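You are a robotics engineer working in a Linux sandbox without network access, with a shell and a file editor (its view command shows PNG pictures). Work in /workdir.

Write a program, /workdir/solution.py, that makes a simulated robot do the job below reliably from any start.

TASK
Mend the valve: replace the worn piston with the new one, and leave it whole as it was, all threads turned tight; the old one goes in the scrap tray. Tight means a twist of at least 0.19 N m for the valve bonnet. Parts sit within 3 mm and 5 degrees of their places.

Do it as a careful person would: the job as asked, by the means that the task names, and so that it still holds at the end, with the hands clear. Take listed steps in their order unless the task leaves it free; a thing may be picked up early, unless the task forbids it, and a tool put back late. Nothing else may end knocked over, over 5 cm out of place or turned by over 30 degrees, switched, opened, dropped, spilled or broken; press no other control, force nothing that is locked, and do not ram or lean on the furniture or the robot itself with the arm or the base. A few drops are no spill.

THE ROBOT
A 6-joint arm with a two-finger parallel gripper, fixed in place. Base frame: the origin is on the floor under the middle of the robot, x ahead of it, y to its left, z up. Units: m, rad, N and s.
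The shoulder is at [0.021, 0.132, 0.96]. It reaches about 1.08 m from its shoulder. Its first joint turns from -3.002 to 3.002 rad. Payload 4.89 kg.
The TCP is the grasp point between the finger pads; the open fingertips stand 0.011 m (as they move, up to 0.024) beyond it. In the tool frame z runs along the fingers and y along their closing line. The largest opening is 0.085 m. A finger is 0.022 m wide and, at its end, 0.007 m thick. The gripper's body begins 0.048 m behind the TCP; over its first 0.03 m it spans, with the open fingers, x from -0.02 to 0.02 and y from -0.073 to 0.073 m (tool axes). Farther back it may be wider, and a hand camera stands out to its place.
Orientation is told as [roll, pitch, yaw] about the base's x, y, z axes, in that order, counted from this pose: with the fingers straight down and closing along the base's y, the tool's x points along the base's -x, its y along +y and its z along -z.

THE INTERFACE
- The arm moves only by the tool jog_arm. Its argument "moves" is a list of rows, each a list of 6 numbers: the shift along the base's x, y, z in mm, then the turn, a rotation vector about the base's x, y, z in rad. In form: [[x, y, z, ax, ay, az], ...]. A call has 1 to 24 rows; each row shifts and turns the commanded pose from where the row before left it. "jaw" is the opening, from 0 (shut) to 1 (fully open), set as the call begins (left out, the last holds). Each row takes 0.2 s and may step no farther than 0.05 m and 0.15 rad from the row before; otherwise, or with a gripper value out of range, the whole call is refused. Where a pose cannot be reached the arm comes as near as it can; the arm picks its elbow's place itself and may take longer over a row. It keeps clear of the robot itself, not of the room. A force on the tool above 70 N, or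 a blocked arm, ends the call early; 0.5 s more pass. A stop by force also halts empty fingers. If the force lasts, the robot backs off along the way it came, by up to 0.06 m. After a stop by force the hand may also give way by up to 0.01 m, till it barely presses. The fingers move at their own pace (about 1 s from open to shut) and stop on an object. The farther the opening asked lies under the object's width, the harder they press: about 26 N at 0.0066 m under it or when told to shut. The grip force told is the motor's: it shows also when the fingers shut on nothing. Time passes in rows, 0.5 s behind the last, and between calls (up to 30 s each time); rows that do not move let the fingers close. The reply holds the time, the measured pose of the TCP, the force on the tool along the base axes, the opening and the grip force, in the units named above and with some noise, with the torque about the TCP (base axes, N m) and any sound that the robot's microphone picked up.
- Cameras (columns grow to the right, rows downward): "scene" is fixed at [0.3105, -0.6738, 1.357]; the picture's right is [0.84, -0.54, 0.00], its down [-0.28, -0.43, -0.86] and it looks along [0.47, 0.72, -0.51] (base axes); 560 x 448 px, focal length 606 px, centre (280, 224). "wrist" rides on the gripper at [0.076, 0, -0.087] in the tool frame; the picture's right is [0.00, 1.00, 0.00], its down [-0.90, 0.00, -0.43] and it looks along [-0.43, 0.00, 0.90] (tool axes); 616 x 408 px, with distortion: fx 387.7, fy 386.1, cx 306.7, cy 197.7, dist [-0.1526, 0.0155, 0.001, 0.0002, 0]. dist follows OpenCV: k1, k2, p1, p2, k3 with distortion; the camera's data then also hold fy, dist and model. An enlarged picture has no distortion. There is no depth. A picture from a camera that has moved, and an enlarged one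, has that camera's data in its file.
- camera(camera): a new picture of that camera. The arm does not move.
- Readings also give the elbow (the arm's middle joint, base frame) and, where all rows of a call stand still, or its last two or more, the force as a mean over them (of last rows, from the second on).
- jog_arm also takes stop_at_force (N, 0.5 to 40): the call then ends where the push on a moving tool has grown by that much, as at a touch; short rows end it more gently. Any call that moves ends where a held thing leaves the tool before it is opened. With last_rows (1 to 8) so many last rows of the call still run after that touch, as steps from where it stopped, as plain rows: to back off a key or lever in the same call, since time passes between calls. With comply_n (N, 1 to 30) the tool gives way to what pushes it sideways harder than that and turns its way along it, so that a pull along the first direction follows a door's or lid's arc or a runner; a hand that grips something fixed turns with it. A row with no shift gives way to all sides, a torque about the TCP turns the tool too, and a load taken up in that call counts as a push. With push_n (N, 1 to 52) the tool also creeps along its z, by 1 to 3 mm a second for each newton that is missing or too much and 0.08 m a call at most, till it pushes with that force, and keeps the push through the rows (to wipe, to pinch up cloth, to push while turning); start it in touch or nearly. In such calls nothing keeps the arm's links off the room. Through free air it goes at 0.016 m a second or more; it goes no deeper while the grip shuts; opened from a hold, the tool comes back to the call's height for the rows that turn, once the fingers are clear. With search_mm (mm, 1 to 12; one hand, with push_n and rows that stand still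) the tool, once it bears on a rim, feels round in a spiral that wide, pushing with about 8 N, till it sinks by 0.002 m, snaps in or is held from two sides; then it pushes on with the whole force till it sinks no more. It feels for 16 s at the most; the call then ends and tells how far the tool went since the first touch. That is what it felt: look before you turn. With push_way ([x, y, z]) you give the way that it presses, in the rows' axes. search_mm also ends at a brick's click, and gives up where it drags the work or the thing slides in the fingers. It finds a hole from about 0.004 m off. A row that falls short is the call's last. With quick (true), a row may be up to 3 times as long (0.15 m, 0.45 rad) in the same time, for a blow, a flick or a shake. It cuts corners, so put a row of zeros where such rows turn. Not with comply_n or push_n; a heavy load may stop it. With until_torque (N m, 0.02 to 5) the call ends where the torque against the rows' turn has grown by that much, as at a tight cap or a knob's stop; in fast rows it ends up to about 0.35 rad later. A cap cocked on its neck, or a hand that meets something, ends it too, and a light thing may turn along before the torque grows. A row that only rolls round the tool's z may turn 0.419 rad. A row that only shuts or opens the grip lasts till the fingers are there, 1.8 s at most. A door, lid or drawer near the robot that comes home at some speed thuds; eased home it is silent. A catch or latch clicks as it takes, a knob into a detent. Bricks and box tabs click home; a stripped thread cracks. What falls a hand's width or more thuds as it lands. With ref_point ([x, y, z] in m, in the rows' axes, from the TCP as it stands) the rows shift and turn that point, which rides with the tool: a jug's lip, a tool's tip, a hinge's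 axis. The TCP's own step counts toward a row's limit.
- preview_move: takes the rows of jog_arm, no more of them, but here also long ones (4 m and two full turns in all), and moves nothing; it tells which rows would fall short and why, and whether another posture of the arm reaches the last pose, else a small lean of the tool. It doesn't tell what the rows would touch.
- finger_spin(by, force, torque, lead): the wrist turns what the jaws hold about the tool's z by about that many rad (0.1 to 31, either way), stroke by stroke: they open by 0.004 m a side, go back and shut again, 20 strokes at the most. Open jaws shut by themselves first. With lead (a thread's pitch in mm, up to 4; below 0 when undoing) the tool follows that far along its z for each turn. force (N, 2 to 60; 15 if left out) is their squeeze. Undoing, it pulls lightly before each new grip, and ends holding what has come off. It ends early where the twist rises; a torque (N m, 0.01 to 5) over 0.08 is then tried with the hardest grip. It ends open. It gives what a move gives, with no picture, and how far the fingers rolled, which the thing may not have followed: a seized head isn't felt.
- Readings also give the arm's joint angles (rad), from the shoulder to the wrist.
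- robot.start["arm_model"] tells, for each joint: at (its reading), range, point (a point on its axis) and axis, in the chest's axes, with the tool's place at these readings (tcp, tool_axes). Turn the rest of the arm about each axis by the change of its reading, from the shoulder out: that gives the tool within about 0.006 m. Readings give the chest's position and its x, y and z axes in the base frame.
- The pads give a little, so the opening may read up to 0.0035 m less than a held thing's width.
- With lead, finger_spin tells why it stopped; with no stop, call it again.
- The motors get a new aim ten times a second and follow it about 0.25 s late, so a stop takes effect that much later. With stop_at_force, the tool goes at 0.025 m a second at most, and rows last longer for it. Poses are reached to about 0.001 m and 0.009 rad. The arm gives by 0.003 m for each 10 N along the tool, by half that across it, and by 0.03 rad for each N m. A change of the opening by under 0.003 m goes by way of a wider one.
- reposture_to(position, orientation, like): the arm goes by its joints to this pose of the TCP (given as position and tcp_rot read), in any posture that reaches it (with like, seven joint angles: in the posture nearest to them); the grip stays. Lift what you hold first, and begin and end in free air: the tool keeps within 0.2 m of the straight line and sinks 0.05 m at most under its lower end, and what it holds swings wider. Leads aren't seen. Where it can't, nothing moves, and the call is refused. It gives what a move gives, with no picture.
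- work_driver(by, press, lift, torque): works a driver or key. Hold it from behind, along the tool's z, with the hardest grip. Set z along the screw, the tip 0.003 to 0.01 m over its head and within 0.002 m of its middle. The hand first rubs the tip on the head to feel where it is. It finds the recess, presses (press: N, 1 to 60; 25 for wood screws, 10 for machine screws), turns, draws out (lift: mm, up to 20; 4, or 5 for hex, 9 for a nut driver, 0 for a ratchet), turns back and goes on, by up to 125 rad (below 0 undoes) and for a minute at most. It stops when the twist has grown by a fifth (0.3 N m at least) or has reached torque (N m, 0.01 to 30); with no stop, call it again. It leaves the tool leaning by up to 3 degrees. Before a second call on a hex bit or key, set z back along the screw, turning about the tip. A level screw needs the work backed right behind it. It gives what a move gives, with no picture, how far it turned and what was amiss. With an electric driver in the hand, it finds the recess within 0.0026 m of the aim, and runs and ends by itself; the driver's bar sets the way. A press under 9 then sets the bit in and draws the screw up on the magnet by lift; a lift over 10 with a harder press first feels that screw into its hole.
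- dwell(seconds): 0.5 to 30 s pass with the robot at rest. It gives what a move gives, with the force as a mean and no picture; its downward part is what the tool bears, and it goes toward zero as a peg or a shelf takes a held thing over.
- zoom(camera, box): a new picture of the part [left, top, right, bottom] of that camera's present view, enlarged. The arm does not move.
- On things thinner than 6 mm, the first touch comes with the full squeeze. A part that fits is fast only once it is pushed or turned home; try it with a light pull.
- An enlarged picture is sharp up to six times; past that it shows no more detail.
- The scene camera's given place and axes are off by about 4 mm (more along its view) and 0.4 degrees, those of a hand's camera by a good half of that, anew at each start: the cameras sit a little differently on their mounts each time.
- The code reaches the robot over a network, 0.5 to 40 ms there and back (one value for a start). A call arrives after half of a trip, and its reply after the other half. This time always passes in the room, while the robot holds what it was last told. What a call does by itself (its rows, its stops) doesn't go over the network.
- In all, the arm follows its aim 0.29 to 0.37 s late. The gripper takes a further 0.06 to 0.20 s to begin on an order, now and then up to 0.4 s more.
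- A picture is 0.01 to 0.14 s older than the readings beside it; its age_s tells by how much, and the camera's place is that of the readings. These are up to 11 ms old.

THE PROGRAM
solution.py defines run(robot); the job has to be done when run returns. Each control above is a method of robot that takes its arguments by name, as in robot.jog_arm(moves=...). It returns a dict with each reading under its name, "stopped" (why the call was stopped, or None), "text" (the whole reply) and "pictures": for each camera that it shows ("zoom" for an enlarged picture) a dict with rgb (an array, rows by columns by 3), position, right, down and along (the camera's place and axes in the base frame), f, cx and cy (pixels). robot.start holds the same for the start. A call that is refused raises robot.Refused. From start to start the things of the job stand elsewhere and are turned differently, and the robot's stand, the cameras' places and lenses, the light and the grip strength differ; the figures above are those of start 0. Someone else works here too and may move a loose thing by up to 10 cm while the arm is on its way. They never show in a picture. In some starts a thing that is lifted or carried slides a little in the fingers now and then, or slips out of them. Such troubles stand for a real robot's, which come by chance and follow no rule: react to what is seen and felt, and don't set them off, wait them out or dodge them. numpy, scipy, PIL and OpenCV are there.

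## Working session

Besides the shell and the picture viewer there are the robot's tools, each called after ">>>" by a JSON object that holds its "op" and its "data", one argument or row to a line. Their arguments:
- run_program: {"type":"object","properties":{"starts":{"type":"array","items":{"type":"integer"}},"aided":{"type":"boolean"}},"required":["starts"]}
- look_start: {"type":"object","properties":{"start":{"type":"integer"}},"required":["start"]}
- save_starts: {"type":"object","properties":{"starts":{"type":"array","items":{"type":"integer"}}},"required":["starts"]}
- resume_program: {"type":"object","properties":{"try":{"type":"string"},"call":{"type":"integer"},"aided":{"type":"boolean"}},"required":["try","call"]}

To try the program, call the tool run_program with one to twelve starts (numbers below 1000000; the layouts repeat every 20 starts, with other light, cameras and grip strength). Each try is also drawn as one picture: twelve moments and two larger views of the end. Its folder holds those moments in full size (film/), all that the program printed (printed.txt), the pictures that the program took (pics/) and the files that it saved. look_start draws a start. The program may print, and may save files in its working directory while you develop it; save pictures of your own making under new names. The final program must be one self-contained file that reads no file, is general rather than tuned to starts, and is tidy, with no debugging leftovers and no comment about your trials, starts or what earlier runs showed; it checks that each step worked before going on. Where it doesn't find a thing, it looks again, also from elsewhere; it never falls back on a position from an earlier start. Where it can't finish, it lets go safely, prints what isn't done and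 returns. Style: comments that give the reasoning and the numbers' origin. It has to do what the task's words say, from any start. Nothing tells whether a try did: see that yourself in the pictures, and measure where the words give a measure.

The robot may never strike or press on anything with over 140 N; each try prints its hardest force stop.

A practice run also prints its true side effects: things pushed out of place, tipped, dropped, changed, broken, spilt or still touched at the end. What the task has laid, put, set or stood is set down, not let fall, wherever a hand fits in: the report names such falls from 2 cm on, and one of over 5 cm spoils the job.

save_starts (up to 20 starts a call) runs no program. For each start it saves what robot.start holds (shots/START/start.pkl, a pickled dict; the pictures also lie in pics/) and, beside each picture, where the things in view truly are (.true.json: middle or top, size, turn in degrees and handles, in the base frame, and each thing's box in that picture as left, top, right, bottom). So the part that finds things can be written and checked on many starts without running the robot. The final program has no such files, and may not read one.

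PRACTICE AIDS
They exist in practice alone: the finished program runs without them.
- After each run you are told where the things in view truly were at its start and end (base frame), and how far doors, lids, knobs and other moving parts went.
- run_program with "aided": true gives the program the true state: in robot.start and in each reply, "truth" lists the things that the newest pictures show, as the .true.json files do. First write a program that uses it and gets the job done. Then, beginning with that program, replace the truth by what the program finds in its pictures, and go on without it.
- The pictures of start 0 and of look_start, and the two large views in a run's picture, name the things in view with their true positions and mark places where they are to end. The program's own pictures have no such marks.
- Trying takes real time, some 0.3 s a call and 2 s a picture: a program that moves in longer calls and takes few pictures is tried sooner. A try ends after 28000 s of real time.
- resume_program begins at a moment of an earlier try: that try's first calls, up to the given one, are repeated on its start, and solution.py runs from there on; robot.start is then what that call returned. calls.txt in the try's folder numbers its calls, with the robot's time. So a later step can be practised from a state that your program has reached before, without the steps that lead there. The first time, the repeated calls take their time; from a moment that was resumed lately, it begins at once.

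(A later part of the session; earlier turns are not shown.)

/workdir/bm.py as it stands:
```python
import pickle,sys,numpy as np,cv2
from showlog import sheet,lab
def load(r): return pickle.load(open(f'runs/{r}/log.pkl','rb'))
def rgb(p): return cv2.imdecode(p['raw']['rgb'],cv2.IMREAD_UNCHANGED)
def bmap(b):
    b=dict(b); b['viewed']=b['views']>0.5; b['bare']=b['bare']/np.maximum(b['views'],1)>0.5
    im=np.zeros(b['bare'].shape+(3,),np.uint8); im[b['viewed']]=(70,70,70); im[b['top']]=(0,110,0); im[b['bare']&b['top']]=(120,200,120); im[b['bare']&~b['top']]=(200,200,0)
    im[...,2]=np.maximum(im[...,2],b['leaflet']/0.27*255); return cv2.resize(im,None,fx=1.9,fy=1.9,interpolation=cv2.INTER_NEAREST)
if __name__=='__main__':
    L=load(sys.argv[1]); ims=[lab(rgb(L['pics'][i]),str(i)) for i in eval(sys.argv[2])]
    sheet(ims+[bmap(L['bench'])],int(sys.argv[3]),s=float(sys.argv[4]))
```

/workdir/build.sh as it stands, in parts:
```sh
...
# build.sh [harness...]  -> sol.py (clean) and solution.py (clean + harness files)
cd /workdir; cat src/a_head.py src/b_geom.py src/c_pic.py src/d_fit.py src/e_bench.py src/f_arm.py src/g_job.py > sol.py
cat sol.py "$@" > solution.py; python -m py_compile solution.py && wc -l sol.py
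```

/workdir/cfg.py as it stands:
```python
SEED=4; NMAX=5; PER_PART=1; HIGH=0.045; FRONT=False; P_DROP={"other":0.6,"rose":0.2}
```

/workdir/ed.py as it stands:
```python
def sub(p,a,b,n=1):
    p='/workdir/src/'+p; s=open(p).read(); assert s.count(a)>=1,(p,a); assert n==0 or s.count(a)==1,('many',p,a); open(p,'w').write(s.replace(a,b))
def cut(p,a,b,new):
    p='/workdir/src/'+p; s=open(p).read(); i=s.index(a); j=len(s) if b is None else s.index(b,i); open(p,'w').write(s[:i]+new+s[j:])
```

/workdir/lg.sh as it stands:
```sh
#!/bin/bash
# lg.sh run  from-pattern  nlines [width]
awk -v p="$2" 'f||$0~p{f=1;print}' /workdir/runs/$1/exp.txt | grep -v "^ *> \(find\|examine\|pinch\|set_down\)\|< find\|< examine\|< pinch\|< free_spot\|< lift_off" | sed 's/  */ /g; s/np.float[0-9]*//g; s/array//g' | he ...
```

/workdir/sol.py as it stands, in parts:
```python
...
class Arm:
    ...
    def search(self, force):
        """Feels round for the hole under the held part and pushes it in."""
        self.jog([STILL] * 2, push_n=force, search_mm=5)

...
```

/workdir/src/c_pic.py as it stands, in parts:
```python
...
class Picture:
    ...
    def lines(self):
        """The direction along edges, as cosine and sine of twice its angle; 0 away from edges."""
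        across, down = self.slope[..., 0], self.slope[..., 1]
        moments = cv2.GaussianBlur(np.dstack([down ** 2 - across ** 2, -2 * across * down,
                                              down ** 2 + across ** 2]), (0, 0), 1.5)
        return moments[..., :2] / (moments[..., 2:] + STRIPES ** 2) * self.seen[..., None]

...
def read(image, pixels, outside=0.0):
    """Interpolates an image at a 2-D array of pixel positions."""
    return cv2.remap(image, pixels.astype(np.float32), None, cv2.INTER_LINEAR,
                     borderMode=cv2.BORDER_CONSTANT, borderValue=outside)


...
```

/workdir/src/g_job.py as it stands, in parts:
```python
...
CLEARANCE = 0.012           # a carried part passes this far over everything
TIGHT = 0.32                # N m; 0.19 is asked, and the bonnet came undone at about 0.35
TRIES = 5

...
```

```bash
cd /workdir && python - <<'EOF'
from ed import *
sub('g_job.py','''TIGHT = 0.32                # N m; 0.19 is asked, and the bonnet came undone at about 0.35
''','''TIGHT = 0.32                # N m: the 0.19 that is asked, plus four times a reading's scatter
''')
EOF
grep -n "#" sol.py | sed 's/^\([0-9]*\):.*#/\1:/' | grep -v -- "-----" | cut -c1-130; echo 'SEED=11; NMAX=5; PER_PART=1; HIGH=0.045; FRONT=False; P_DROP={"other":0.55,"rose":0.4}' > cfg.py; ./build.sh harness.py cfg.py inject.py
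```

```text
36: first guess; the plate fit measures the height
37: the valve's base plate, across and along the pipe
38: the rectangle of its four screw heads
39: box round the pipe, its nuts and its brackets
40: valve body, as Part.profile
43: depth with its prop, width and height
52: (radius, height) in mm, from the foot outward, up, and inward
53: height of its foot over the table when it is home
54: TCP over the foot: the pads then clear the next wider step
55: diameter between the pads
56: opening at which the fingertips land on its top
57: where to lay it out: this far in front of and beside the valve
58: polished: it shows the table wherever it reflects downward
59: radius of the dark hole in its foot
60: wound from wire: half see-through, and alike at both ends
86: the bonnet takes three turns from first touch to its seat
87: wrist camera from the TCP, with the fingers down
128: the wrist
131: the first joint
133: Upper arm and forearm span 0.817 m; the last joint turns 3.05 rad each way.
196: Cuts through one side of the gripper: height, inner face, outer face, half width.
210: plug
217: Tints as (log R/G, log B/G) minus those of the table top, read off the materials.  Taking the
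218: table's own tint away removes the colour cast of light and camera; the ratios remove shadows.
223: Shade, reflections and blurred edges push a material toward these tints.
226: change of brightness per pixel that stands out from the grain, which has 0.005
227: below this share of the table's brightness the tint is mostly grain
244: the 4 keeps black finite
247: Most of what lies at table height within easy reach is the bare table top.
252: The tint drifts by a few hundredths over the room, so it is taken anew in each picture.
343: all that the arm can reach
396: The valve hides up to half of the plate's rim and of the table round it.
441: grey levels; the grain is about 1
450: The mount is known to about 3 mm and 0.3 degrees; the valve's place is left almost free.
490: The knob's socket has 0.5 to 0.75 of the brightness of the face round it.
510: The socket is small, but it alone tells the knob's foot from its top: it counts sixfold.
514: what reflects downward may show the table, and counts only if right
564: A whole part answers with about 0.5, a knob on its side with 0.25.
597: In mm^2; a rim counts as a band 3 mm wide.
623: it may rest on the valve, so the views first vote on where in space it is
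627: the first one brings it down to the table
630: centre over its bulk
643: the knob's outline is the same either way up
649: Intersection over union of where the material should be and where it is.
665: x, y, table height, yaw
666: how many pictures show each cell
667: in how many of them it is table top
668: x, y, yaw
669: Part -> Place; a held part has none
670: the table's extent
671: its height over the table
703: It leans back by 27 degrees, so it rises by 2 for each 1 of depth.
742: Dim brass and the fringes of brass and copper look like the worn piston's brown.
744: The plate's screws are steel, and its edges blur to the same tint.
752: Floor, wall and leaflet are grey like steel; the leaflet's upper row has coloured parts.
765: Each 2 cm of height count like the way once more; so does each 1 cm near an edge.
767: A part glances off the valve outward: behind it is the leaflet, in front of it the floor.
792: some of these put the wrist into the robot's column
819: the last joint turns 3.05 rad each way, and the first uses up to 0.4 of that
840: the commanded pose, which the rows count from
841: the opening while a part is held
864: after a stop, or out of reach, the robot counts from here
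933: the pads give a little
948: camera to table: for a part, plate or tray, overview
949: at this yaw the camera looks back toward the robot
950: the fingers open by this much more than the part is wide
951: a carried part passes this far over everything
952: N m; 0.19 is asked, and the bonnet came undone at about 0.35
960: the angles to set the part down at, unless it is gripped for use
962: by how much the part may turn out wider or thinner
968: well clear of the table and all that is on it
971: the part in the fingers
972: its points, in the hand's axes
973: parts that may not be standing upright on the table
974: The camera's told place and the TCP reading disagree by about 1 mm.  The fingers go by
975: the TCP reading, so the camera is placed from that, by its lever in its own axes.
979: ---- moving
993: A thing that has been moved is not on the map; 0.11 m clears the tallest loose one.
1004: it keeps above the tray's walls, in case the tray is moved
1015: The arm follows 0.3 s late and cuts corners, so each rise is a ramp that ends 15 mm early.
1033: ---- looking
1050: from nearer in, the point still shows
1069: Nothing is mapped yet, so the hand keeps above the leaflet's top.
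1083: Leaning views tell heights and the camera's turn; turned ones tell its sideways offset.
1087: a good fit has about 600
1123: a tray in full view reaches 0.8
1134: The views as (pitch, yaw), so chosen that neither the pipe nor the leaflet is behind it.
1144: on the valve it may show only from the side
1148: Standing parts reach 0.85 and fallen ones 0.7 at most; a coil reaches 0.7 and 0.55.
1155: the more exact of the two, as its height is given
1168: the gap between the valve and the leaflet
1175: A fit under 0.5 is no part.  One polished part fits the other's shape by up to 0.7.
1186: Brass on brass and steel on steel hardly show, so the fingers have to try the seat.
1200: a fallen part may be lying over it
1203: ---- gripping and letting go
1208: The fingers stop over the part and feel their way down from there.
1249: it is still between the fingers, and must not fall
1256: a round part may still be rolling
1321: only then does pitching the hand stand it up
1323: The hand pitches farther one way, and a coil or an upturned part may go either way round.
1327: The fingertips reach 7 mm past the point at that level on the part's axis.
1339: by its ends, which only gets it out of a corner
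1344: held by the pads' edges only
1345: At a pitch of -40 degrees the camera comes near the table, at 62 the wrist.
1349: A long line of contact near the part's middle keeps it from swinging.
1352: The wrist ends leaning sideways and away from the valve: no link then nears the table.
1360: The fingers follow the rim's slope of 45 degrees till their tips are 11 mm in.
1366: Rolled over by 115 degrees, it comes down on its far edge and tips onto its foot.  The
1367: wrist then leans toward the robot: leaning sideways, the hand would meet the forearm.
1377: it may tip the rest of the way
1381: the rose leans on the lower finger for the first 0.04 m
1398: The place in the tray that is nearest to the robot, as the tray may be hard to reach.
1402: a leaning hand reaches farther
1410: ---- work on the valve
1440: about 3 N, so that the thread takes
1454: the fingers slide at about this twist when the grip is weak
1491: Brushing the rim may stop the hand too, so it goes on for as long as it gains depth.
1498: A part that has slid in the fingers is home while the hand is still some mm too high.
1562 sol.py
```

>>> {"op": "run_program", "data": {
  "starts": [300,301,302,303,304,305,306,307]
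}}

```text
start 300: the program ran to its end; ended at 1244 s after 565 calls; force stops 0; side effects: none; picture: runs/038_start300/film.png
truly, at the start (base frame, m): new piston middle [0.694, -0.01, 0.771], turned 69.0 degrees; chrome rose middle [0.79, 0.1, 0.821], turned -90.0 degrees; push knob middle [0.79, 0.1, 0.848], turned -90.0 degrees; scrap top [0.782, -0.239, 0.744], turned -145.0 degrees
truly, at the end (base frame, m): chrome rose middle [0.79, 0.1, 0.821], turned -89.0 degrees; push knob middle [0.79, 0.1, 0.848], turned -92.0 degrees; worn piston middle [0.752, -0.245, 0.775], turned 56.0 degrees; scrap top [0.782, -0.239, 0.744], turned -145.0 degrees
the knob slipped
the spring slipped
the worn piston slipped
standing the worn piston up
standing the worn piston up
the new piston slipped
standing the new piston up
The valve is mended.
robot time 1244.1 real 1402 pics 107

start 301: the program ran to its end; ended at 1961 s after 831 calls; force stops 0; side effects: none; picture: runs/038_start301/film.png
truly, at the start (base frame, m): new piston middle [0.73, -0.153, 0.771], turned 53.0 degrees; chrome rose middle [0.84, 0.0, 0.821], turned -90.0 degrees; push knob middle [0.84, 0.0, 0.848], turned -90.0 degrees; scrap top [0.906, -0.233, 0.744], turned -79.0 degrees
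truly, at the end (base frame, m): chrome rose middle [0.84, 0.0, 0.821], turned -87.0 degrees; push knob middle [0.84, 0.0, 0.848], turned 104.0 degrees; worn piston middle [0.889, -0.21, 0.775], turned -136.0 degrees; scrap top [0.906, -0.233, 0.744], turned -79.0 degrees
the knob slipped
standing the knob up
standing the knob up
the bonnet slipped
the bonnet slipped
standing the bonnet up
the spring slipped
the worn piston slipped
standing the worn piston up
the worn piston slipped
standing the worn piston up
the new piston slipped
standing the new piston up
the spring slipped
The valve is mended.
robot time 1960.7 real 2263 pics 163

start 302: the program ran to its end; ended at 1697 s after 767 calls; force stops 0; side effects: none; picture: runs/038_start302/film.png
truly, at the start (base frame, m): new piston middle [0.619, -0.257, 0.771], turned -78.0 degrees; chrome rose middle [0.79, -0.1, 0.821], turned -90.0 degrees; push knob middle [0.79, -0.1, 0.848], turned -90.0 degrees; scrap top [0.799, -0.347, 0.744], turned -92.0 degrees; scrap tray middle [0.799, -0.347, 0.757], turned -92.0 degrees
truly, at the end (base frame, m): chrome rose middle [0.79, -0.1, 0.821], turned -86.0 degrees; push knob middle [0.79, -0.1, 0.848], turned 13.0 degrees; worn piston middle [0.787, -0.313, 0.775], turned -134.0 degrees; scrap top [0.799, -0.347, 0.744], turned -92.0 degrees; scrap tray middle [0.799, -0.347, 0.757], turned -92.0 degrees
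the knob slipped
standing the knob up
standing the knob up
the bonnet slipped
standing the bonnet up
the spring slipped
the worn piston slipped
standing the worn piston up
the worn piston slipped
the new piston slipped
standing the new piston up
standing the new piston up
the spring slipped
The valve is mended.
robot time 1697.0 real 1925 pics 147

start 303: the program ran to its end; ended at 1439 s after 591 calls; force stops 0; side effects: none; picture: runs/038_start303/film.png
truly, at the start (base frame, m): new piston middle [0.55, -0.158, 0.771], turned 104.0 degrees; chrome rose middle [0.74, -0.05, 0.821], turned -90.0 degrees; push knob middle [0.74, -0.05, 0.848], turned -90.0 degrees; scrap top [0.703, -0.313, 0.744], turned -55.0 degrees; scrap tray middle [0.703, -0.313, 0.757], turned -55.0 degrees
truly, at the end (base frame, m): new piston middle [0.55, -0.158, 0.771], turned 104.0 degrees; valve spring middle [0.737, 0.121, 0.753], turned -165.0 degrees; chrome rose middle [0.603, 0.051, 0.754], turned -89.0 degrees; valve bonnet middle [0.739, 0.22, 0.765], turned -136.0 degrees; push knob middle [0.65, 0.201, 0.752], turned -95.0 degrees; worn piston middle [0.73, -0.056, 0.826], turned 132.0 degrees; scrap top [0.703, -0.313, 0.744], turned -55.0 degrees; scrap tray middle [0.703, -0.313, 0.757], turned -55.0 degrees
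the spring slipped
standing the spring up
the worn piston slipped
the worn piston slipped
Stopped: the arm met something on its way.  Not done: put the worn piston in the tray, fit the new piston, fit the spring, fit the bonnet, fit the rose, fit the knob, check the tray.
robot time 1438.7 real 1617 pics 196

start 304: the program ran to its end; ended at 1289 s after 576 calls; force stops 0; side effects: none; picture: runs/038_start304/film.png
truly, at the start (base frame, m): new piston middle [0.593, -0.254, 0.771], turned 83.0 degrees; chrome rose middle [0.74, -0.05, 0.821], turned -90.0 degrees; push knob middle [0.74, -0.05, 0.848], turned -90.0 degrees; scrap top [0.792, -0.329, 0.744], turned 91.0 degrees
truly, at the end (base frame, m): chrome rose middle [0.74, -0.05, 0.821], turned 56.0 degrees; push knob middle [0.74, -0.05, 0.848], turned -89.0 degrees; worn piston middle [0.785, -0.296, 0.775], turned -24.0 degrees
the knob slipped
the rose slipped
standing the rose up
the spring slipped
standing the spring up
standing the spring up
the worn piston slipped
standing the worn piston up
the bonnet slipped
The valve is mended.
robot time 1289.1 real 1517 pics 105

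start 305: the program ran to its end; ended at 1352 s after 599 calls; force stops 0; side effects: none; picture: runs/038_start305/film.png
truly, at the start (base frame, m): new piston middle [0.623, -0.25, 0.771], turned 89.0 degrees; chrome rose middle [0.74, 0.05, 0.821], turned -90.0 degrees; push knob middle [0.74, 0.05, 0.848], turned -90.0 degrees; scrap top [0.747, -0.2, 0.744], turned -72.0 degrees
truly, at the end (base frame, m): chrome rose middle [0.741, 0.05, 0.821], turned -95.0 degrees; push knob middle [0.74, 0.05, 0.848], turned -86.0 degrees; worn piston middle [0.73, -0.17, 0.775], turned 102.0 degrees; scrap top [0.747, -0.201, 0.744], turned -72.0 degrees
the bonnet slipped
standing the bonnet up
standing the bonnet up
the worn piston slipped
standing the worn piston up
standing the worn piston up
the new piston slipped
standing the new piston up
the knob slipped
The valve is mended.
robot time 1351.6 real 1543 pics 107

start 306: the program ran to its end; ended at 1263 s after 598 calls; force stops 0; side effects: none; picture: runs/038_start306/film.png
truly, at the start (base frame, m): new piston middle [0.781, -0.023, 0.771], turned -118.0 degrees; chrome rose middle [0.89, 0.05, 0.821], turned -90.0 degrees; push knob middle [0.89, 0.05, 0.848], turned -90.0 degrees; scrap top [0.853, -0.173, 0.744], turned -96.0 degrees
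truly, at the end (base frame, m): chrome rose middle [0.89, 0.05, 0.821], turned -90.0 degrees; push knob middle [0.89, 0.05, 0.848], turned 112.0 degrees; worn piston middle [0.844, -0.146, 0.775], turned -90.0 degrees; scrap top [0.853, -0.173, 0.744], turned -96.0 degrees
the spring slipped
standing the spring up
the new piston slipped
standing the new piston up
the bonnet slipped
the knob slipped
standing the knob up
standing the knob up
standing the knob up
The valve is mended.
robot time 1263.1 real 1384 pics 95

start 307: the program ran to its end; ended at 1577 s after 658 calls; force stops 0; side effects: none; picture: runs/038_start307/film.png
truly, at the start (base frame, m): new piston middle [0.677, -0.068, 0.771], turned -36.0 degrees; chrome rose middle [0.79, -0.1, 0.821], turned -90.0 degrees; push knob middle [0.79, -0.1, 0.848], turned -90.0 degrees; scrap top [0.896, -0.342, 0.744], turned -77.0 degrees
truly, at the end (base frame, m): chrome rose middle [0.79, -0.1, 0.821], turned -15.0 degrees; push knob middle [0.79, -0.1, 0.848], turned -90.0 degrees; worn piston middle [0.873, -0.315, 0.775], turned -34.0 degrees; scrap top [0.896, -0.342, 0.744], turned -77.0 degrees
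the knob slipped
the rose slipped
standing the rose up
the bonnet slipped
standing the bonnet up
standing the bonnet up
the spring slipped
standing the spring up
the worn piston slipped
standing the worn piston up
The valve is mended.
robot time 1577.0 real 1858 pics 122
```

```bash
cd /workdir && grep -n "DROP\|X .*\(Trouble\|Mishap\)\|!!" runs/038_start303/exp.txt | cut -c1-220 | head -30; ./lg.sh 038_start303 "DROP worn" 110 170
```

```text
38:      !! ['heard: pop'] | t62.8 p[ 0.7402 -0.05    0.8794 -0.001   0.005   0.002 ] o0.0457 F[-0.4, -0.1, 0.3] Tz-0.03
105:      !! ['heard: thud'] | t203.7 p[ 0.7882 -0.0506  0.8746 -0.005  -0.002  -0.004 ] o0.0376 F[-0.9, -0.1, 0.5] Tz0.0
106:      DROP spring row 1 of 22 V+ [ 0.048 -0.     0.134]
107:    X carry [0.74   0.12   0.7776 0.     0.     0.    ] Mishap('slipped') | t203.7 p[ 0.7882 -0.0506  0.8746 -0.005  -0.002  -0.004 ] o0.0376 F[-0.9, -0.1, 0.5] Tz0.0
108:  X lay_out Mishap('slipped') | t203.7 p[ 0.7882 -0.0506  0.8746 -0.005  -0.002  -0.004 ] o0.0376 F[-0.9, -0.1, 0.5] Tz0.0
181:    X carry [ 0.685 -0.295  0.     0.     0.     0.   ] Mishap('slipped') | t395.4 p[ 0.7393 -0.0499  0.895   0.      0.003  -0.007 ] o0.0 F[-0.5, -0.1, -0.5] Tz-0.02
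182:  X lay_in_tray Mishap('slipped') | t395.4 p[ 0.7393 -0.0499  0.895   0.      0.003  -0.007 ] o0.0 F[-0.5, -0.1, -0.5] Tz-0.02
184:    !! ['stopped in row 1: the held thing left the tool; the commanded pose is now the measured one'] | t396.2 p[ 0.7393 -0.0498  0.8949  0.      0.003  -0.007 ] o0.0 F[0.0, 0.2, -0.3] Tz0.03
285:      DROP worn piston row 0 of 19 V+ [ 0.03  -0.015  0.161]
286:    X carry [ 0.685 -0.295  0.     0.     0.     0.   ] Mishap('slipped') | t735.4 p[ 0.7698 -0.0649  0.9015 -0.003   0.      0.002 ] o0.0284 F[0.3, 0.7, -0.8] Tz0.02
287:  X lay_in_tray Mishap('slipped') | t735.4 p[ 0.7698 -0.0649  0.9015 -0.003   0.      0.002 ] o0.0284 F[0.3, 0.7, -0.8] Tz0.02
506:      !! ['stopped in row 2: the held thing left the tool; the commanded pose is now the measured one'] | t1433.8 p[ 0.74   -0.0492  0.8598  0.      0.002  -0.798 ] o0.04 F[1.2, 0.3, 1.0] Tz-0.04
507:    X pinch Trouble('the arm met something on its way') | t1433.8 p[ 0.74   -0.0492  0.8598  0.      0.002  -0.798 ] o0.04 F[1.2, 0.3, 1.0] Tz-0.04
508:  X fetch Trouble('the arm met something on its way') | t1433.8 p[ 0.74   -0.0492  0.8598  0.      0.002  -0.798 ] o0.04 F[1.2, 0.3, 1.0] Tz-0.04
509:X scrap Trouble('the arm met something on its way') | t1433.8 p[ 0.74   -0.0492  0.8598  0.      0.002  -0.798 ] o0.04 F[1.2, 0.3, 1.0] Tz-0.04
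 DROP worn piston row 0 of 19 V+ [ 0.03 -0.015 0.161]
 X carry [ 0.685 -0.295 0. 0. 0. 0. ] Mishap('slipped') | t735.4 p[ 0.7698 -0.0649 0.9015 -0.003 0. 0.002 ] o0.0284 F[0.3, 0.7, -0.8] Tz0.02
 X lay_in_tray Mishap('slipped') | t735.4 p[ 0.7698 -0.0649 0.9015 -0.003 0. 0.002 ] o0.0284 F[0.3, 0.7, -0.8] Tz0.02
 > recover slipped
 pic 88 [ 0.4856 -0.1583 1.0993 0.002 0. 0. ]
 pic 89 [0.675 0.1204 1.1001 0.002 0.002 0. ]
 pic 90 [ 0.6905 -0.3153 0.9573 0.002 0. -0.002 ]
 spot (([ 0.705 , -0.315 , -0.9425]), (0.86016995))
 pic 91 [ 0.7695 -0.0644 0.9091 0.002 0. 0. ]
 fit worn piston 1 up P([ 0.7398 -0.055 0.778 ] tilt 0 head 0) q 0.00
 pic 92 [ 0.7243 -0.1125 0.894 0.007 -0.45 0.794 ]
 pic 93 [ 0.7028 -0.0654 0.8948 0.007 -0.45 -0.004 ]
 pic 94 [ 0.7236 -0.0184 0.8933 0.009 -0.447 -0.801 ]
 fit worn piston 4 any P([ 0.7289 -0.0505 0.8283] tilt 53 head -179) q 0.20
 pic 95 [ 0.7072 -0.0675 1.1002 0.007 0.002 -0.004 ]
 pic 96 [ 0.9074 -0.0726 0.9653 0.002 -0.002 2.496 ]
 pic 97 [ 0.8727 -0.0606 0.9593 0.002 -0.002 2.496 ]
 pic 98 [ 0.6449 -0.0246 0.9086 0.002 0.002 -0.002 ]
 pic 99 [ 0.8778 -0.04 0.9583 -0.002 0. -2.499 ]
 pic 100 [ 0.6472 -0.0752 0.9097 0.007 0.002 -0.007 ]
 pic 101 [ 0.7013 -0.2474 1.0971 0.007 0.002 -0.007 ]
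 pic 102 [0.7011 0.1494 1.0986 0.004 0.002 0. ]
 pic 103 [ 0.9087 -0.1037 0.9827 0.005 -0.003 2.501 ]
 pic 104 [ 0.8838 -0.234 0.9856 0.005 -0.003 2.499 ]
 pic 105 [ 0.5202 -0.2493 1.101 0.002 -0.002 0. ]
 pic 106 [ 0.9299 -0.0566 0.9978 0.004 0. 2.498 ]
 pic 107 [ 0.8995 -0.1927 0.9968 0.005 0. 2.496 ]
 pic 108 [ 0.9137 -0.1264 0.9979 0.005 0. 2.496 ]
 pic 109 [ 0.523 0.1505 1.101 0.005 0.002 -0.004 ]
 pic 110 [ 0.6896 -0.5425 1.1013 0.004 0. -0.004 ]
 pic 111 [ 0.7008 0.449 1.1001 0.005 0.002 -0.004 ]
 pic 112 [ 0.5201 -0.55 1.1022 0.005 0.002 -0.003 ]
 pic 113 [ 0.5225 0.4464 1.1015 0.005 0.002 -0.003 ]
 pic 114 [ 0.7431 -0.0511 0.9116 0.005 0.002 -0.003 ]
 fit worn piston 1 up P([ 0.7332 -0.0498 0.778 ] tilt 0 head 0) q 0.00
 pic 115 [ 0.6987 -0.101 0.8946 0.007 -0.45 0.792 ]
 pic 116 [ 0.6799 -0.0523 0.8971 0.009 -0.45 -0.002 ]
 pic 117 [ 0.7004 -0.0041 0.8972 0.007 -0.449 -0.804 ]
 fit worn piston 4 any P([ 0.7291 -0.0505 0.8283] tilt 54 head -179) q 0.25
 > fetch worn piston
 pic 118 [ 0.7434 -0.0529 0.9107 0.005 0.002 -0.002 ]
 fit worn piston 1 up P([ 0.7333 -0.0496 0.778 ] tilt 0 head 0) q 0.00
 pic 119 [ 0.6996 -0.1003 0.8967 0.009 -0.449 0.796 ]
 pic 120 [ 0.6795 -0.0529 0.896 0.01 -0.449 -0.005 ]
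 pic 121 [ 0.7002 -0.0046 0.8971 0.012 -0.447 -0.803 ]
 fit worn piston 4 any P([ 0.729 -0.0503 0.8283] tilt 54 head -179) q 0.25
 pic 122 [ 0.6827 -0.0502 1.1006 0.005 0.002 -0.002 ]
 pic 123 [ 0.9239 -0.062 0.9823 0.007 0. 2.494 ]
 pic 124 [ 0.8792 -0.0601 0.9583 0.007 0. 2.494 ]
 pic 125 [ 0.6449 -0.0262 0.913 0.002 -0.001 -0.005 ]
 pic 126 [ 0.8793 -0.0415 0.9609 0.002 -0.002 -2.508 ]
 pic 127 [ 0.6508 -0.0778 0.9123 0.009 0.002 -0.007 ]
 pic 128 [ 0.703 -0.2523 1.1036 0.009 0.002 -0.007 ]
 pic 129 [ 0.7049 0.1485 1.0996 0.009 0.002 -0.007 ]
 pic 130 [ 0.9117 -0.1071 0.9808 0.009 0. 2.494 ]
 pic 131 [ 0.5234 -0.2515 1.1018 0.004 -0.002 0.002 ]
 pic 132 [ 0.9324 -0.0577 0.9994 0.009 0. 2.496 ]
 pic 133 [ 0.9013 -0.192 0.9976 0.009 0. 2.494 ]
 pic 134 [ 0.9169 -0.1272 0.9993 0.009 0. 2.494 ]
 pic 135 [ 0.5222 0.1469 1.1025 0.003 -0.003 -0.003 ]
 pic 136 [ 0.6906 -0.5423 1.1014 0.003 -0.003 -0.005 ]
 pic 137 [ 0.7026 0.4476 1.1028 0.007 0. -0.005 ]
 pic 138 [ 0.5229 -0.5525 1.101 0.007 0. -0.005 ]
 pic 139 [ 0.5254 0.4499 1.1041 0.005 0. -0.005 ]
 pic 140 [ 0.7383 -0.0525 0.9074 -0.002 0.002 0.005 ]
 fit worn piston 1 up P([ 0.735 -0.0527 0.778 ] tilt 0 head 0) q 0.00
 pic 141 [ 0.6936 -0.1006 0.8945 0. -0.448 0.801 ]
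 pic 142 [ 0.6735 -0.0528 0.8948 -0.002 -0.45 0. ]
 pic 143 [ 0.6923 -0.0056 0.8955 0. -0.445 -0.794 ]
 fit worn piston 4 any P([ 0.7289 -0.0505 0.8282] tilt 52 head -178) q 0.26
 < feel 0.8376 8 = True | t1077.8 p[ 0.7407 -0.0506 0.8485 0.007 0.002 -0.004 ] o0.0411 F[-0.4, 0.8, -1.9] Tz0.03
 pic 144 [ 0.7371 -0.0536 0.9107 -0.002 -0.002 0. ]
 fit worn piston 1 up P([ 0.725 -0.0514 0.778 ] tilt 0 head 0) q 0.00
 pic 145 [ 0.6929 -0.101 0.8974 0. -0.45 0.801 ]
 pic 146 [ 0.6721 -0.0538 0.8946 -0.002 -0.45 0.005 ]
 pic 147 [ 0.6922 -0.0061 0.8946 -0.002 -0.447 -0.794 ]
 fit worn piston 4 any P([ 0.7286 -0.0545 0.8216] tilt 99 head -157) q 0.27
 pic 148 [ 0.6751 -0.0531 1.1025 0.002 0. 0.005 ]
 pic 149 [ 0.9168 -0.062 0.9812 -0.005 0.003 2.505 ]
 pic 150 [ 0.8743 -0.0614 0.9587 -0.005 0.003 2.503 ]
 pic 151 [ 0.6573 -0.0271 0.9116 -0.002 -0.002 0.002 ]
 pic 152 [ 0.8746 -0.041 0.9569 -0.004 0.002 -2.498 ]
 pic 153 [ 0.6489 -0.0811 0.9098 0.001 0. 0. ]
 pic 154 [ 0.6986 -0.2516 1.1029 0.003 0. 0. ]
 pic 155 [0.696 0.1518 1.1009 0.003 0. 0. ]
 pic 156 [ 0.9067 -0.1073 0.981 -0.002 -0.002 2.501 ]
 pic 157 [ 0.5169 -0.2524 1.1001 -0.002 -0.002 0.005 ]
 pic 158 [ 0.9254 -0.0567 0.9985 0. -0.002 2.501 ]
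 pic 159 [ 0.8953 -0.1913 0.9954 0. -0.002 2.501 ]
 pic 160 [ 0.5169 0.1467 1.1006 -0.003 -0.004 0.004 ]
 pic 161 [ 0.6853 -0.5439 1.098 0. 0. 0.003 ]
 pic 162 [0.6973 0.4467 1.0972 0. 0. 0.003 ]
 pic 163 [ 0.5168 -0.5559 1.0989 0. 0. 0.003 ]
 pic 164 [0.5171 0.4413 1.0997 0. 0. 0.003 ]
 pic 165 [ 0.738 -0.0432 0.9108 0.001 0. -0.004 ]
 fit worn piston 1 up P([ 0.7248 -0.0533 0.778 ] tilt 0 head 0) q 0.00
 pic 166 [ 0.6936 -0.0948 0.8949 0.002 -0.448 0.796 ]
 pic 167 [ 0.6738 -0.0452 0.8964 0. -0.449 0. ]
 pic 168 [ 0.6938 0.0023 0.8945 0.005 -0.447 -0.799 ]
 fit worn piston 4 any P([ 0.7285 -0.0546 0.8217] tilt 98 head -158) q 0.27
 < feel 0.8376 8 = True | t1253.9 p[ 0.7392 -0.0505 0.8595 0.002 -0.005 1.575 ] o0.0411 F[0.0, 0.5, -0.1] Tz0.0
 pic 169 [ 0.739 -0.045 0.9125 0.001 0. -0.002 ]
 fit worn piston 1 up P([ 0.7365 -0.0571 0.778 ] tilt 0 head 0) q 0.00
 pic 170 [ 0.6933 -0.0937 0.8974 0.002 -0.452 0.799 ]
 pic 171 [ 0.6736 -0.045 0.8978 -0.003 -0.452 0.002 ]
 pic 172 [ 0.6931 0.003 0.8967 -0.002 -0.448 -0.798 ]
 fit worn piston 4 any P([ 0.7414 -0.0492 0.7752] tilt 32 head 3) q 0.00
 pic 173 [ 0.6758 -0.0445 1.1039 -0.002 0.002 0. ]
 pic 174 [ 0.9109 -0.0661 0.9775 -0.002 0.002 2.499 ]
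 pic 175 [ 0.8755 -0.0561 0.9597 -0.002 0.002 2.499 ]
```

View /workdir/runs/038_start303/film.png

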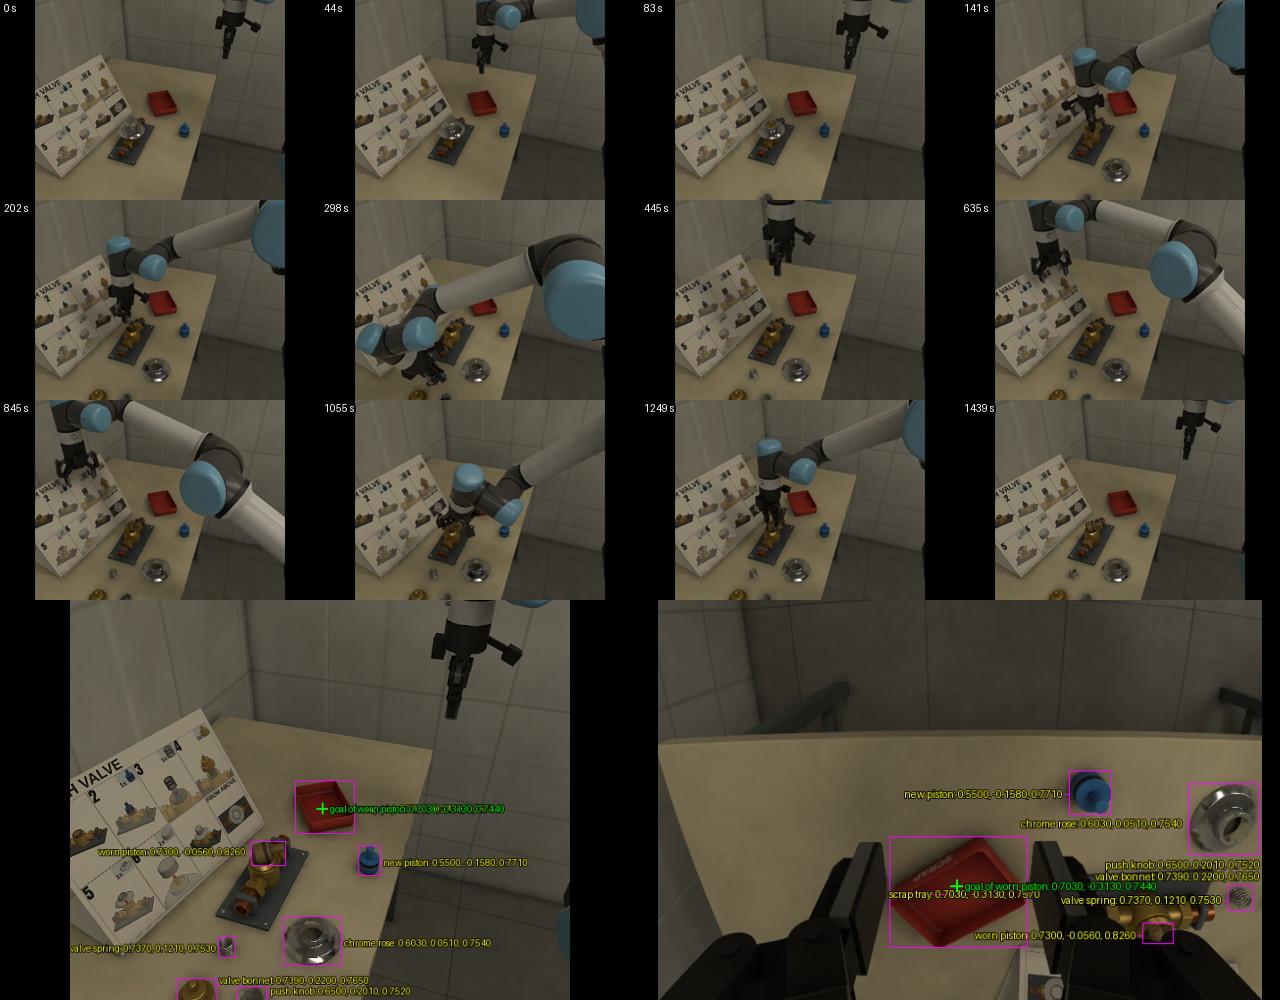

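```bash
cd /workdir && cat > /tmp/m.py <<'EOF'
import pickle,cv2,numpy as np,sys
L=pickle.load(open(f'runs/{sys.argv[1]}/log.pkl','rb'))
ims=[cv2.imdecode(L['pics'][int(i)]['raw']['rgb'],1)[:,:,::-1] for i in sys.argv[2:]]
ims=[cv2.resize(im[20:300,170:450],(420,420)) for im in ims]
while len(ims)%4: ims.append(ims[0]*0)
cv2.imwrite('/workdir/v/m.png',np.vstack([np.hstack(ims[i:i+4]) for i in range(0,len(ims),4)]))
EOF
sed -n 181,284p runs/038_start303/exp.txt | grep -v "^ *pic" | cut -c1-150 | head -40; grep -n "pic " runs/038_start303/exp.txt | sed -n 38,48p | cut -c1-80; python /tmp/m.py 038_start303 91 92 93 94 144 145 146 147; cat cases.py | head -60
```

```text
    X carry [ 0.685 -0.295  0.     0.     0.     0.   ] Mishap('slipped') | t395.4 p[ 0.7393 -0.0499  0.895   0.      0.003  -0.007 ] o0.0 F[-0.5, -0.
  X lay_in_tray Mishap('slipped') | t395.4 p[ 0.7393 -0.0499  0.895   0.      0.003  -0.007 ] o0.0 F[-0.5, -0.1, -0.5] Tz-0.02
  > recover slipped
    !! ['stopped in row 1: the held thing left the tool; the commanded pose is now the measured one'] | t396.2 p[ 0.7393 -0.0498  0.8949  0.      0.00
    spot (array([ 0.705 , -0.315 , -0.9425]), np.float32(0.8769093))
  < find_tray  = None | t415.2 p[ 0.6857 -0.3158  0.9595 -0.002   0.      0.003 ] o0.085 F[-0.5, -0.2, 0.6] Tz-0.04
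  > find worn piston
    > examine worn piston [ 0.7393 -0.0498]
      fit worn piston 1 up P([ 0.7475 -0.0499  0.778 ] tilt 0 head 0) q 0.00
      fit worn piston 4 any P([ 0.7487 -0.0477  0.788 ] tilt 155 head 20) q 0.00
    < examine = (P([ 0.7487 -0.0477  0.788 ] tilt 155 head 20),0.0001) | t428.5 p[ 0.6919 -0.0022  0.8951  0.002  -0.45   -0.794 ] o0.085 F[-0.1, 0.5,
    > examine worn piston [ 0.915 -0.065]
    < examine = (None,0.0000) | t452.6 p[ 0.9165 -0.067   0.9825  0.     -0.003   2.5   ] o0.085 F[-0.3, -0.7, 0.9] Tz-0.03
    > examine worn piston [ 0.905 -0.105]
    < examine = (None,0.0000) | t477.9 p[ 0.9055 -0.1072  0.984  -0.002  -0.001   2.496 ] o0.085 F[0.3, -0.6, 0.0] Tz0.0
    > examine worn piston [ 0.925 -0.055]
    < examine = (None,0.0000) | t500.2 p[ 0.9285 -0.055   1.0016  0.004   0.002   2.496 ] o0.085 F[0.2, 0.2, 0.5] Tz0.01
    > examine worn piston [ 0.895 -0.19 ]
    < examine = (None,0.0000) | t503.0 p[ 0.8968 -0.1906  0.9995  0.002   0.      2.496 ] o0.085 F[-0.7, 0.4, 0.3] Tz0.01
    > examine worn piston [ 0.7403 -0.0501]
      fit worn piston 1 up P([ 0.747  -0.0501  0.778 ] tilt 0 head 0) q 0.00
      fit worn piston 4 any P([ 0.7481 -0.049   0.788 ] tilt 156 head 15) q 0.00
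    < examine = (P([ 0.7481 -0.049   0.788 ] tilt 156 head 15),0.0000) | t548.9 p[ 0.6953 -0.0049  0.8996  0.003  -0.451  -0.805 ] o0.085 F[0.3, 0.2, 
  < find = P([ 0.7403 -0.0501  0.7976] tilt 0 head 0) | t548.9 p[ 0.6953 -0.0049  0.8996  0.003  -0.451  -0.805 ] o0.085 F[0.3, 0.2, -0.4] Tz0.01
  > fetch worn piston
    > find worn piston
      > examine worn piston [ 0.7403 -0.0501]
        fit worn piston 1 up P([ 0.7472 -0.0499  0.778 ] tilt 0 head 0) q 0.00
        fit worn piston 4 any P([ 0.7501 -0.0539  0.7856] tilt 157 head -17) q 0.00
      < examine = (P([ 0.7501 -0.0539  0.7856] tilt 157 head -17),0.0000) | t576.8 p[ 0.6955 -0.0036  0.9002  0.007  -0.449  -0.804 ] o0.085 F[0.8, -0
      > examine worn piston [ 0.915 -0.06 ]
      < examine = (None,0.0000) | t603.0 p[ 0.9186 -0.0611  0.984   0.002  -0.002   2.498 ] o0.085 F[-0.2, 0.4, 0.1] Tz-0.03
      > examine worn piston [ 0.88 -0.21]
      < examine = (None,0.0000) | t605.8 p[ 0.8834 -0.2131  0.9792  0.002  -0.002   2.498 ] o0.085 F[-0.3, 0.2, 0.2] Tz0.01
      > examine worn piston [ 0.905 -0.105]
      < examine = (None,0.0000) | t635.3 p[ 0.9103 -0.1093  0.9845  0.002  -0.005   2.497 ] o0.085 F[-0.3, -0.2, -0.4] Tz0.0
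      > examine worn piston [ 0.925 -0.06 ]
      < examine = (None,0.0000) | t646.6 p[ 0.9275 -0.0634  1.0056  0.005   0.002   2.496 ] o0.085 F[0.3, -0.4, 1.2] Tz0.03
      > examine worn piston [ 0.895 -0.19 ]
      < examine = (None,0.0000) | t649.4 p[ 0.8979 -0.1958  1.0036  0.004   0.      2.496 ] o0.085 F[-0.5, 0.1, -0.1] Tz0.0
185:  pic 37 [ 0.4867 -0.1579  1.1026 -0.002   0.      0.003 ]
186:  pic 38 [ 0.6752  0.1212  1.1013 -0.002   0.      0.003 ]
187:    pic 39 [ 0.6857 -0.3158  0.9595 -0.002   0.      0.003 ]
192:      pic 40 [ 0.7382 -0.0512  0.9141 -0.002   0.      0.003 ]
194:      pic 41 [ 0.693  -0.0979  0.8965 -0.002  -0.448   0.797 ]
195:      pic 42 [ 0.6722 -0.0511  0.8966 -0.002  -0.45    0.005 ]
196:      pic 43 [ 0.6919 -0.0022  0.8951  0.002  -0.45   -0.794 ]
199:    pic 44 [ 0.6763 -0.0516  1.1013  0.003  -0.002   0.002 ]
201:      pic 45 [ 0.9165 -0.067   0.9825  0.     -0.003   2.5   ]
203:    pic 46 [ 0.8734 -0.0612  0.9595  0.     -0.002   2.5   ]
204:    pic 47 [ 0.8738 -0.0399  0.9603  0.      0.     -2.499 ]
import glob,re,pickle,numpy as np,sys
import bm
TR={"knob": "push knob", "rose": "chrome rose", "bonnet": "valve bonnet", "spring": "valve spring","worn piston": "worn piston", "new piston": "new piston"}
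out=[]
for d in sorted(glob.glob('runs/01[4-9]_*')+glob.glob('runs/0[2-9]*')):
    try: L=bm.load(d[5:])
    except Exception: continue
    last=None
    for l in open(d+'/exp.txt'):
        l=l.strip()
        if l.startswith('pic '): last=int(l.split()[1])
        m=re.match(r'fit (.*) (\d) (any|up) P\(\[([^\]]*)\] tilt (\d+) head (\S+)\) q (\S+)',l)
        if m:
            n=int(m.group(2)); c=np.array(m.group(4).split(),float); t=L['pics'][last]['truth'].get(TR[m.group(1)])
            out.append(dict(run=d[5:],i=last-n+1,n=n,part=m.group(1),c=c,tilt=int(m.group(5)),q=float(m.group(7)),t=t,V=L['bench']['valve']))
pickle.dump(out,open('cases.pkl','wb'))
if __name__=='__main__':
  for c in out:
    if c['n']>1 and c['t'] and np.linalg.norm(c['c'][:2]-c['t']['centre'][:2])<0.04 and c['run']>=sys.argv[1]:
        e=(c['c']-c['t']['centre'])*1000; bad=np.abs(e).max()>2.5 or min(abs(c['tilt']-c['t']['tilt']),abs(180-c['tilt']-c['t']['tilt']) if c['part']=='spring' else 999)>9
        if bad: print(c['run'],c['i'],c['part'],np.round(e,1),c['tilt'],c['t']['tilt'],c['q'],np.round(c['t']['centre']-c['V'][:3],3))
  print(len([c for c in out if c['n']>1 and c['t'] and np.linalg.norm(c['c'][:2]-c['t']['centre'][:2])<0.04]))
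```

View /workdir/v/m.png

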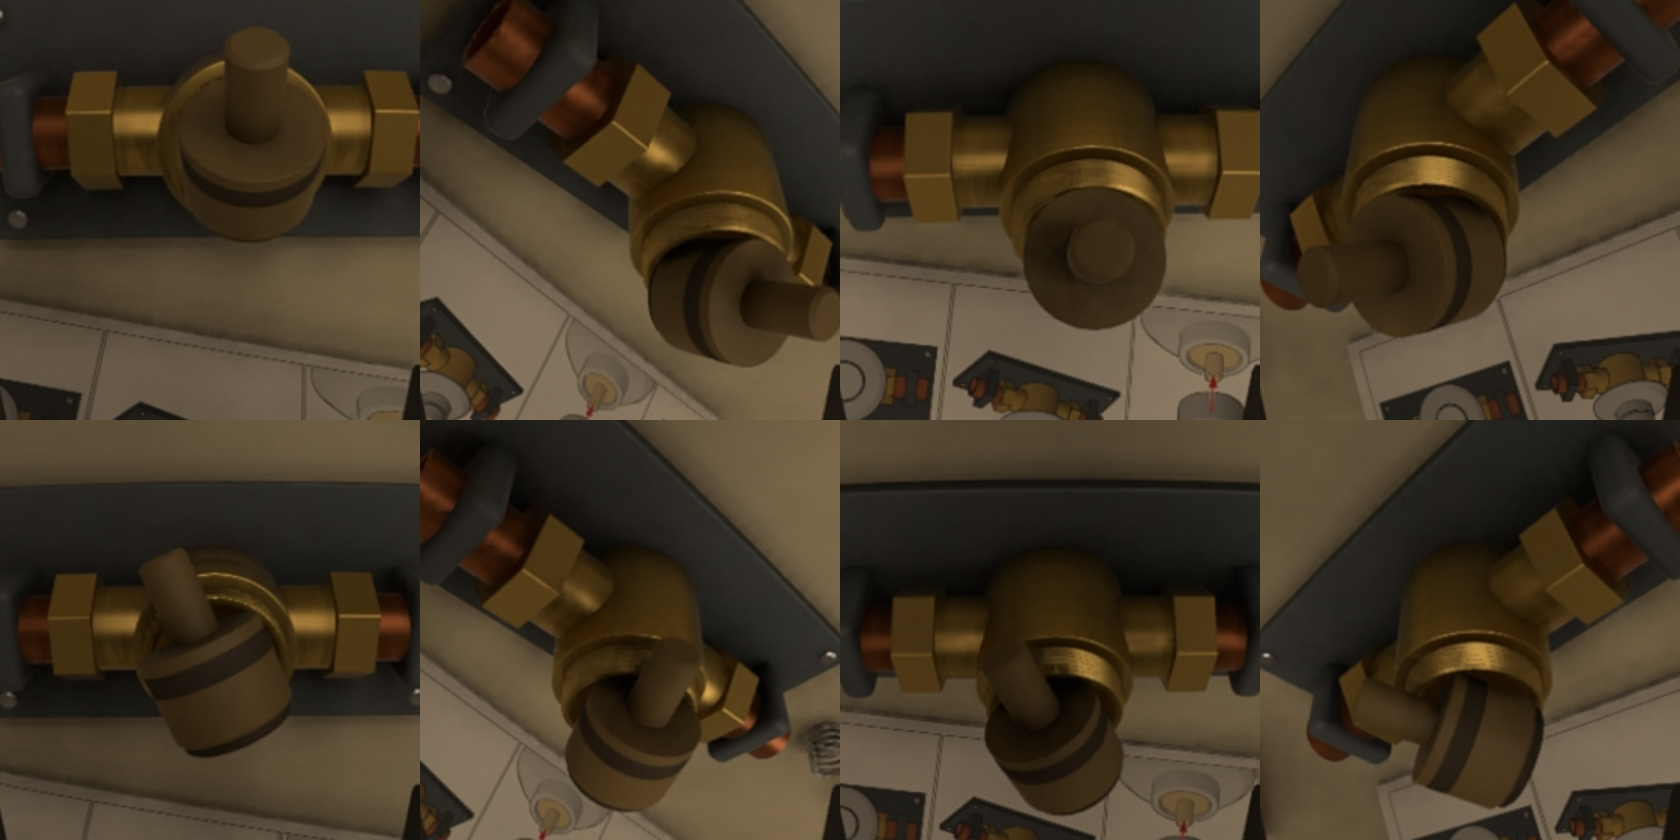

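```bash
cd /workdir && cat > /tmp/q.py <<'EOF'
import glob,re,numpy as np
rows=[]
for d in sorted(glob.glob('runs/01[4-9]_*')+glob.glob('runs/0[2-9]*')):
    try: lines=open(d+'/exp.txt').read().split('\n')
    except Exception: continue
    V=None
    for k,l in enumerate(lines):
        l=l.strip()
        if l.startswith('calibrate'):
            V=np.array(re.search(r'\[([^\]]*)\]',l).group(1).replace(',',' ').split(),float)
        m=re.match(r'fit (.*) (\d) any P\(\[([^\]]*)\] tilt (\d+) head (\S+)\) q (\S+)',l)
        if m:
            c=np.array(m.group(3).split(),float)-V[:3]; q=float(m.group(6))
            if np.hypot(*c[:2])<0.06 and q<=0.55:
                nxt=[x.strip() for x in lines[k:k+400] if '< find =' in x or 'X find' in x]
                f=re.search(r'P\(\[([^\]]*)\] tilt (\d+)',nxt[0]) if nxt else None
                fin=(np.round(np.array(f.group(1).split(),float)-V[:3],3),f.group(2)) if f else None
                rows.append((m.group(1),d[5:],np.round(c,3),m.group(4),q,fin))
seen=set()
for r in sorted(rows,key=lambda r:(r[0],r[1])):
    key=(r[0],r[1],round(r[4]*10))
    if key in seen: continue
    seen.add(key); print(*r)
EOF
python /tmp/q.py | cut -c1-140
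```

```text
Traceback (most recent call last):
  File "/tmp/q.py", line 13, in <module>
    c=np.array(m.group(3).split(),float)-V[:3]; q=float(m.group(6))
                                         ~^^^^
TypeError: 'NoneType' object is not subscriptable
```

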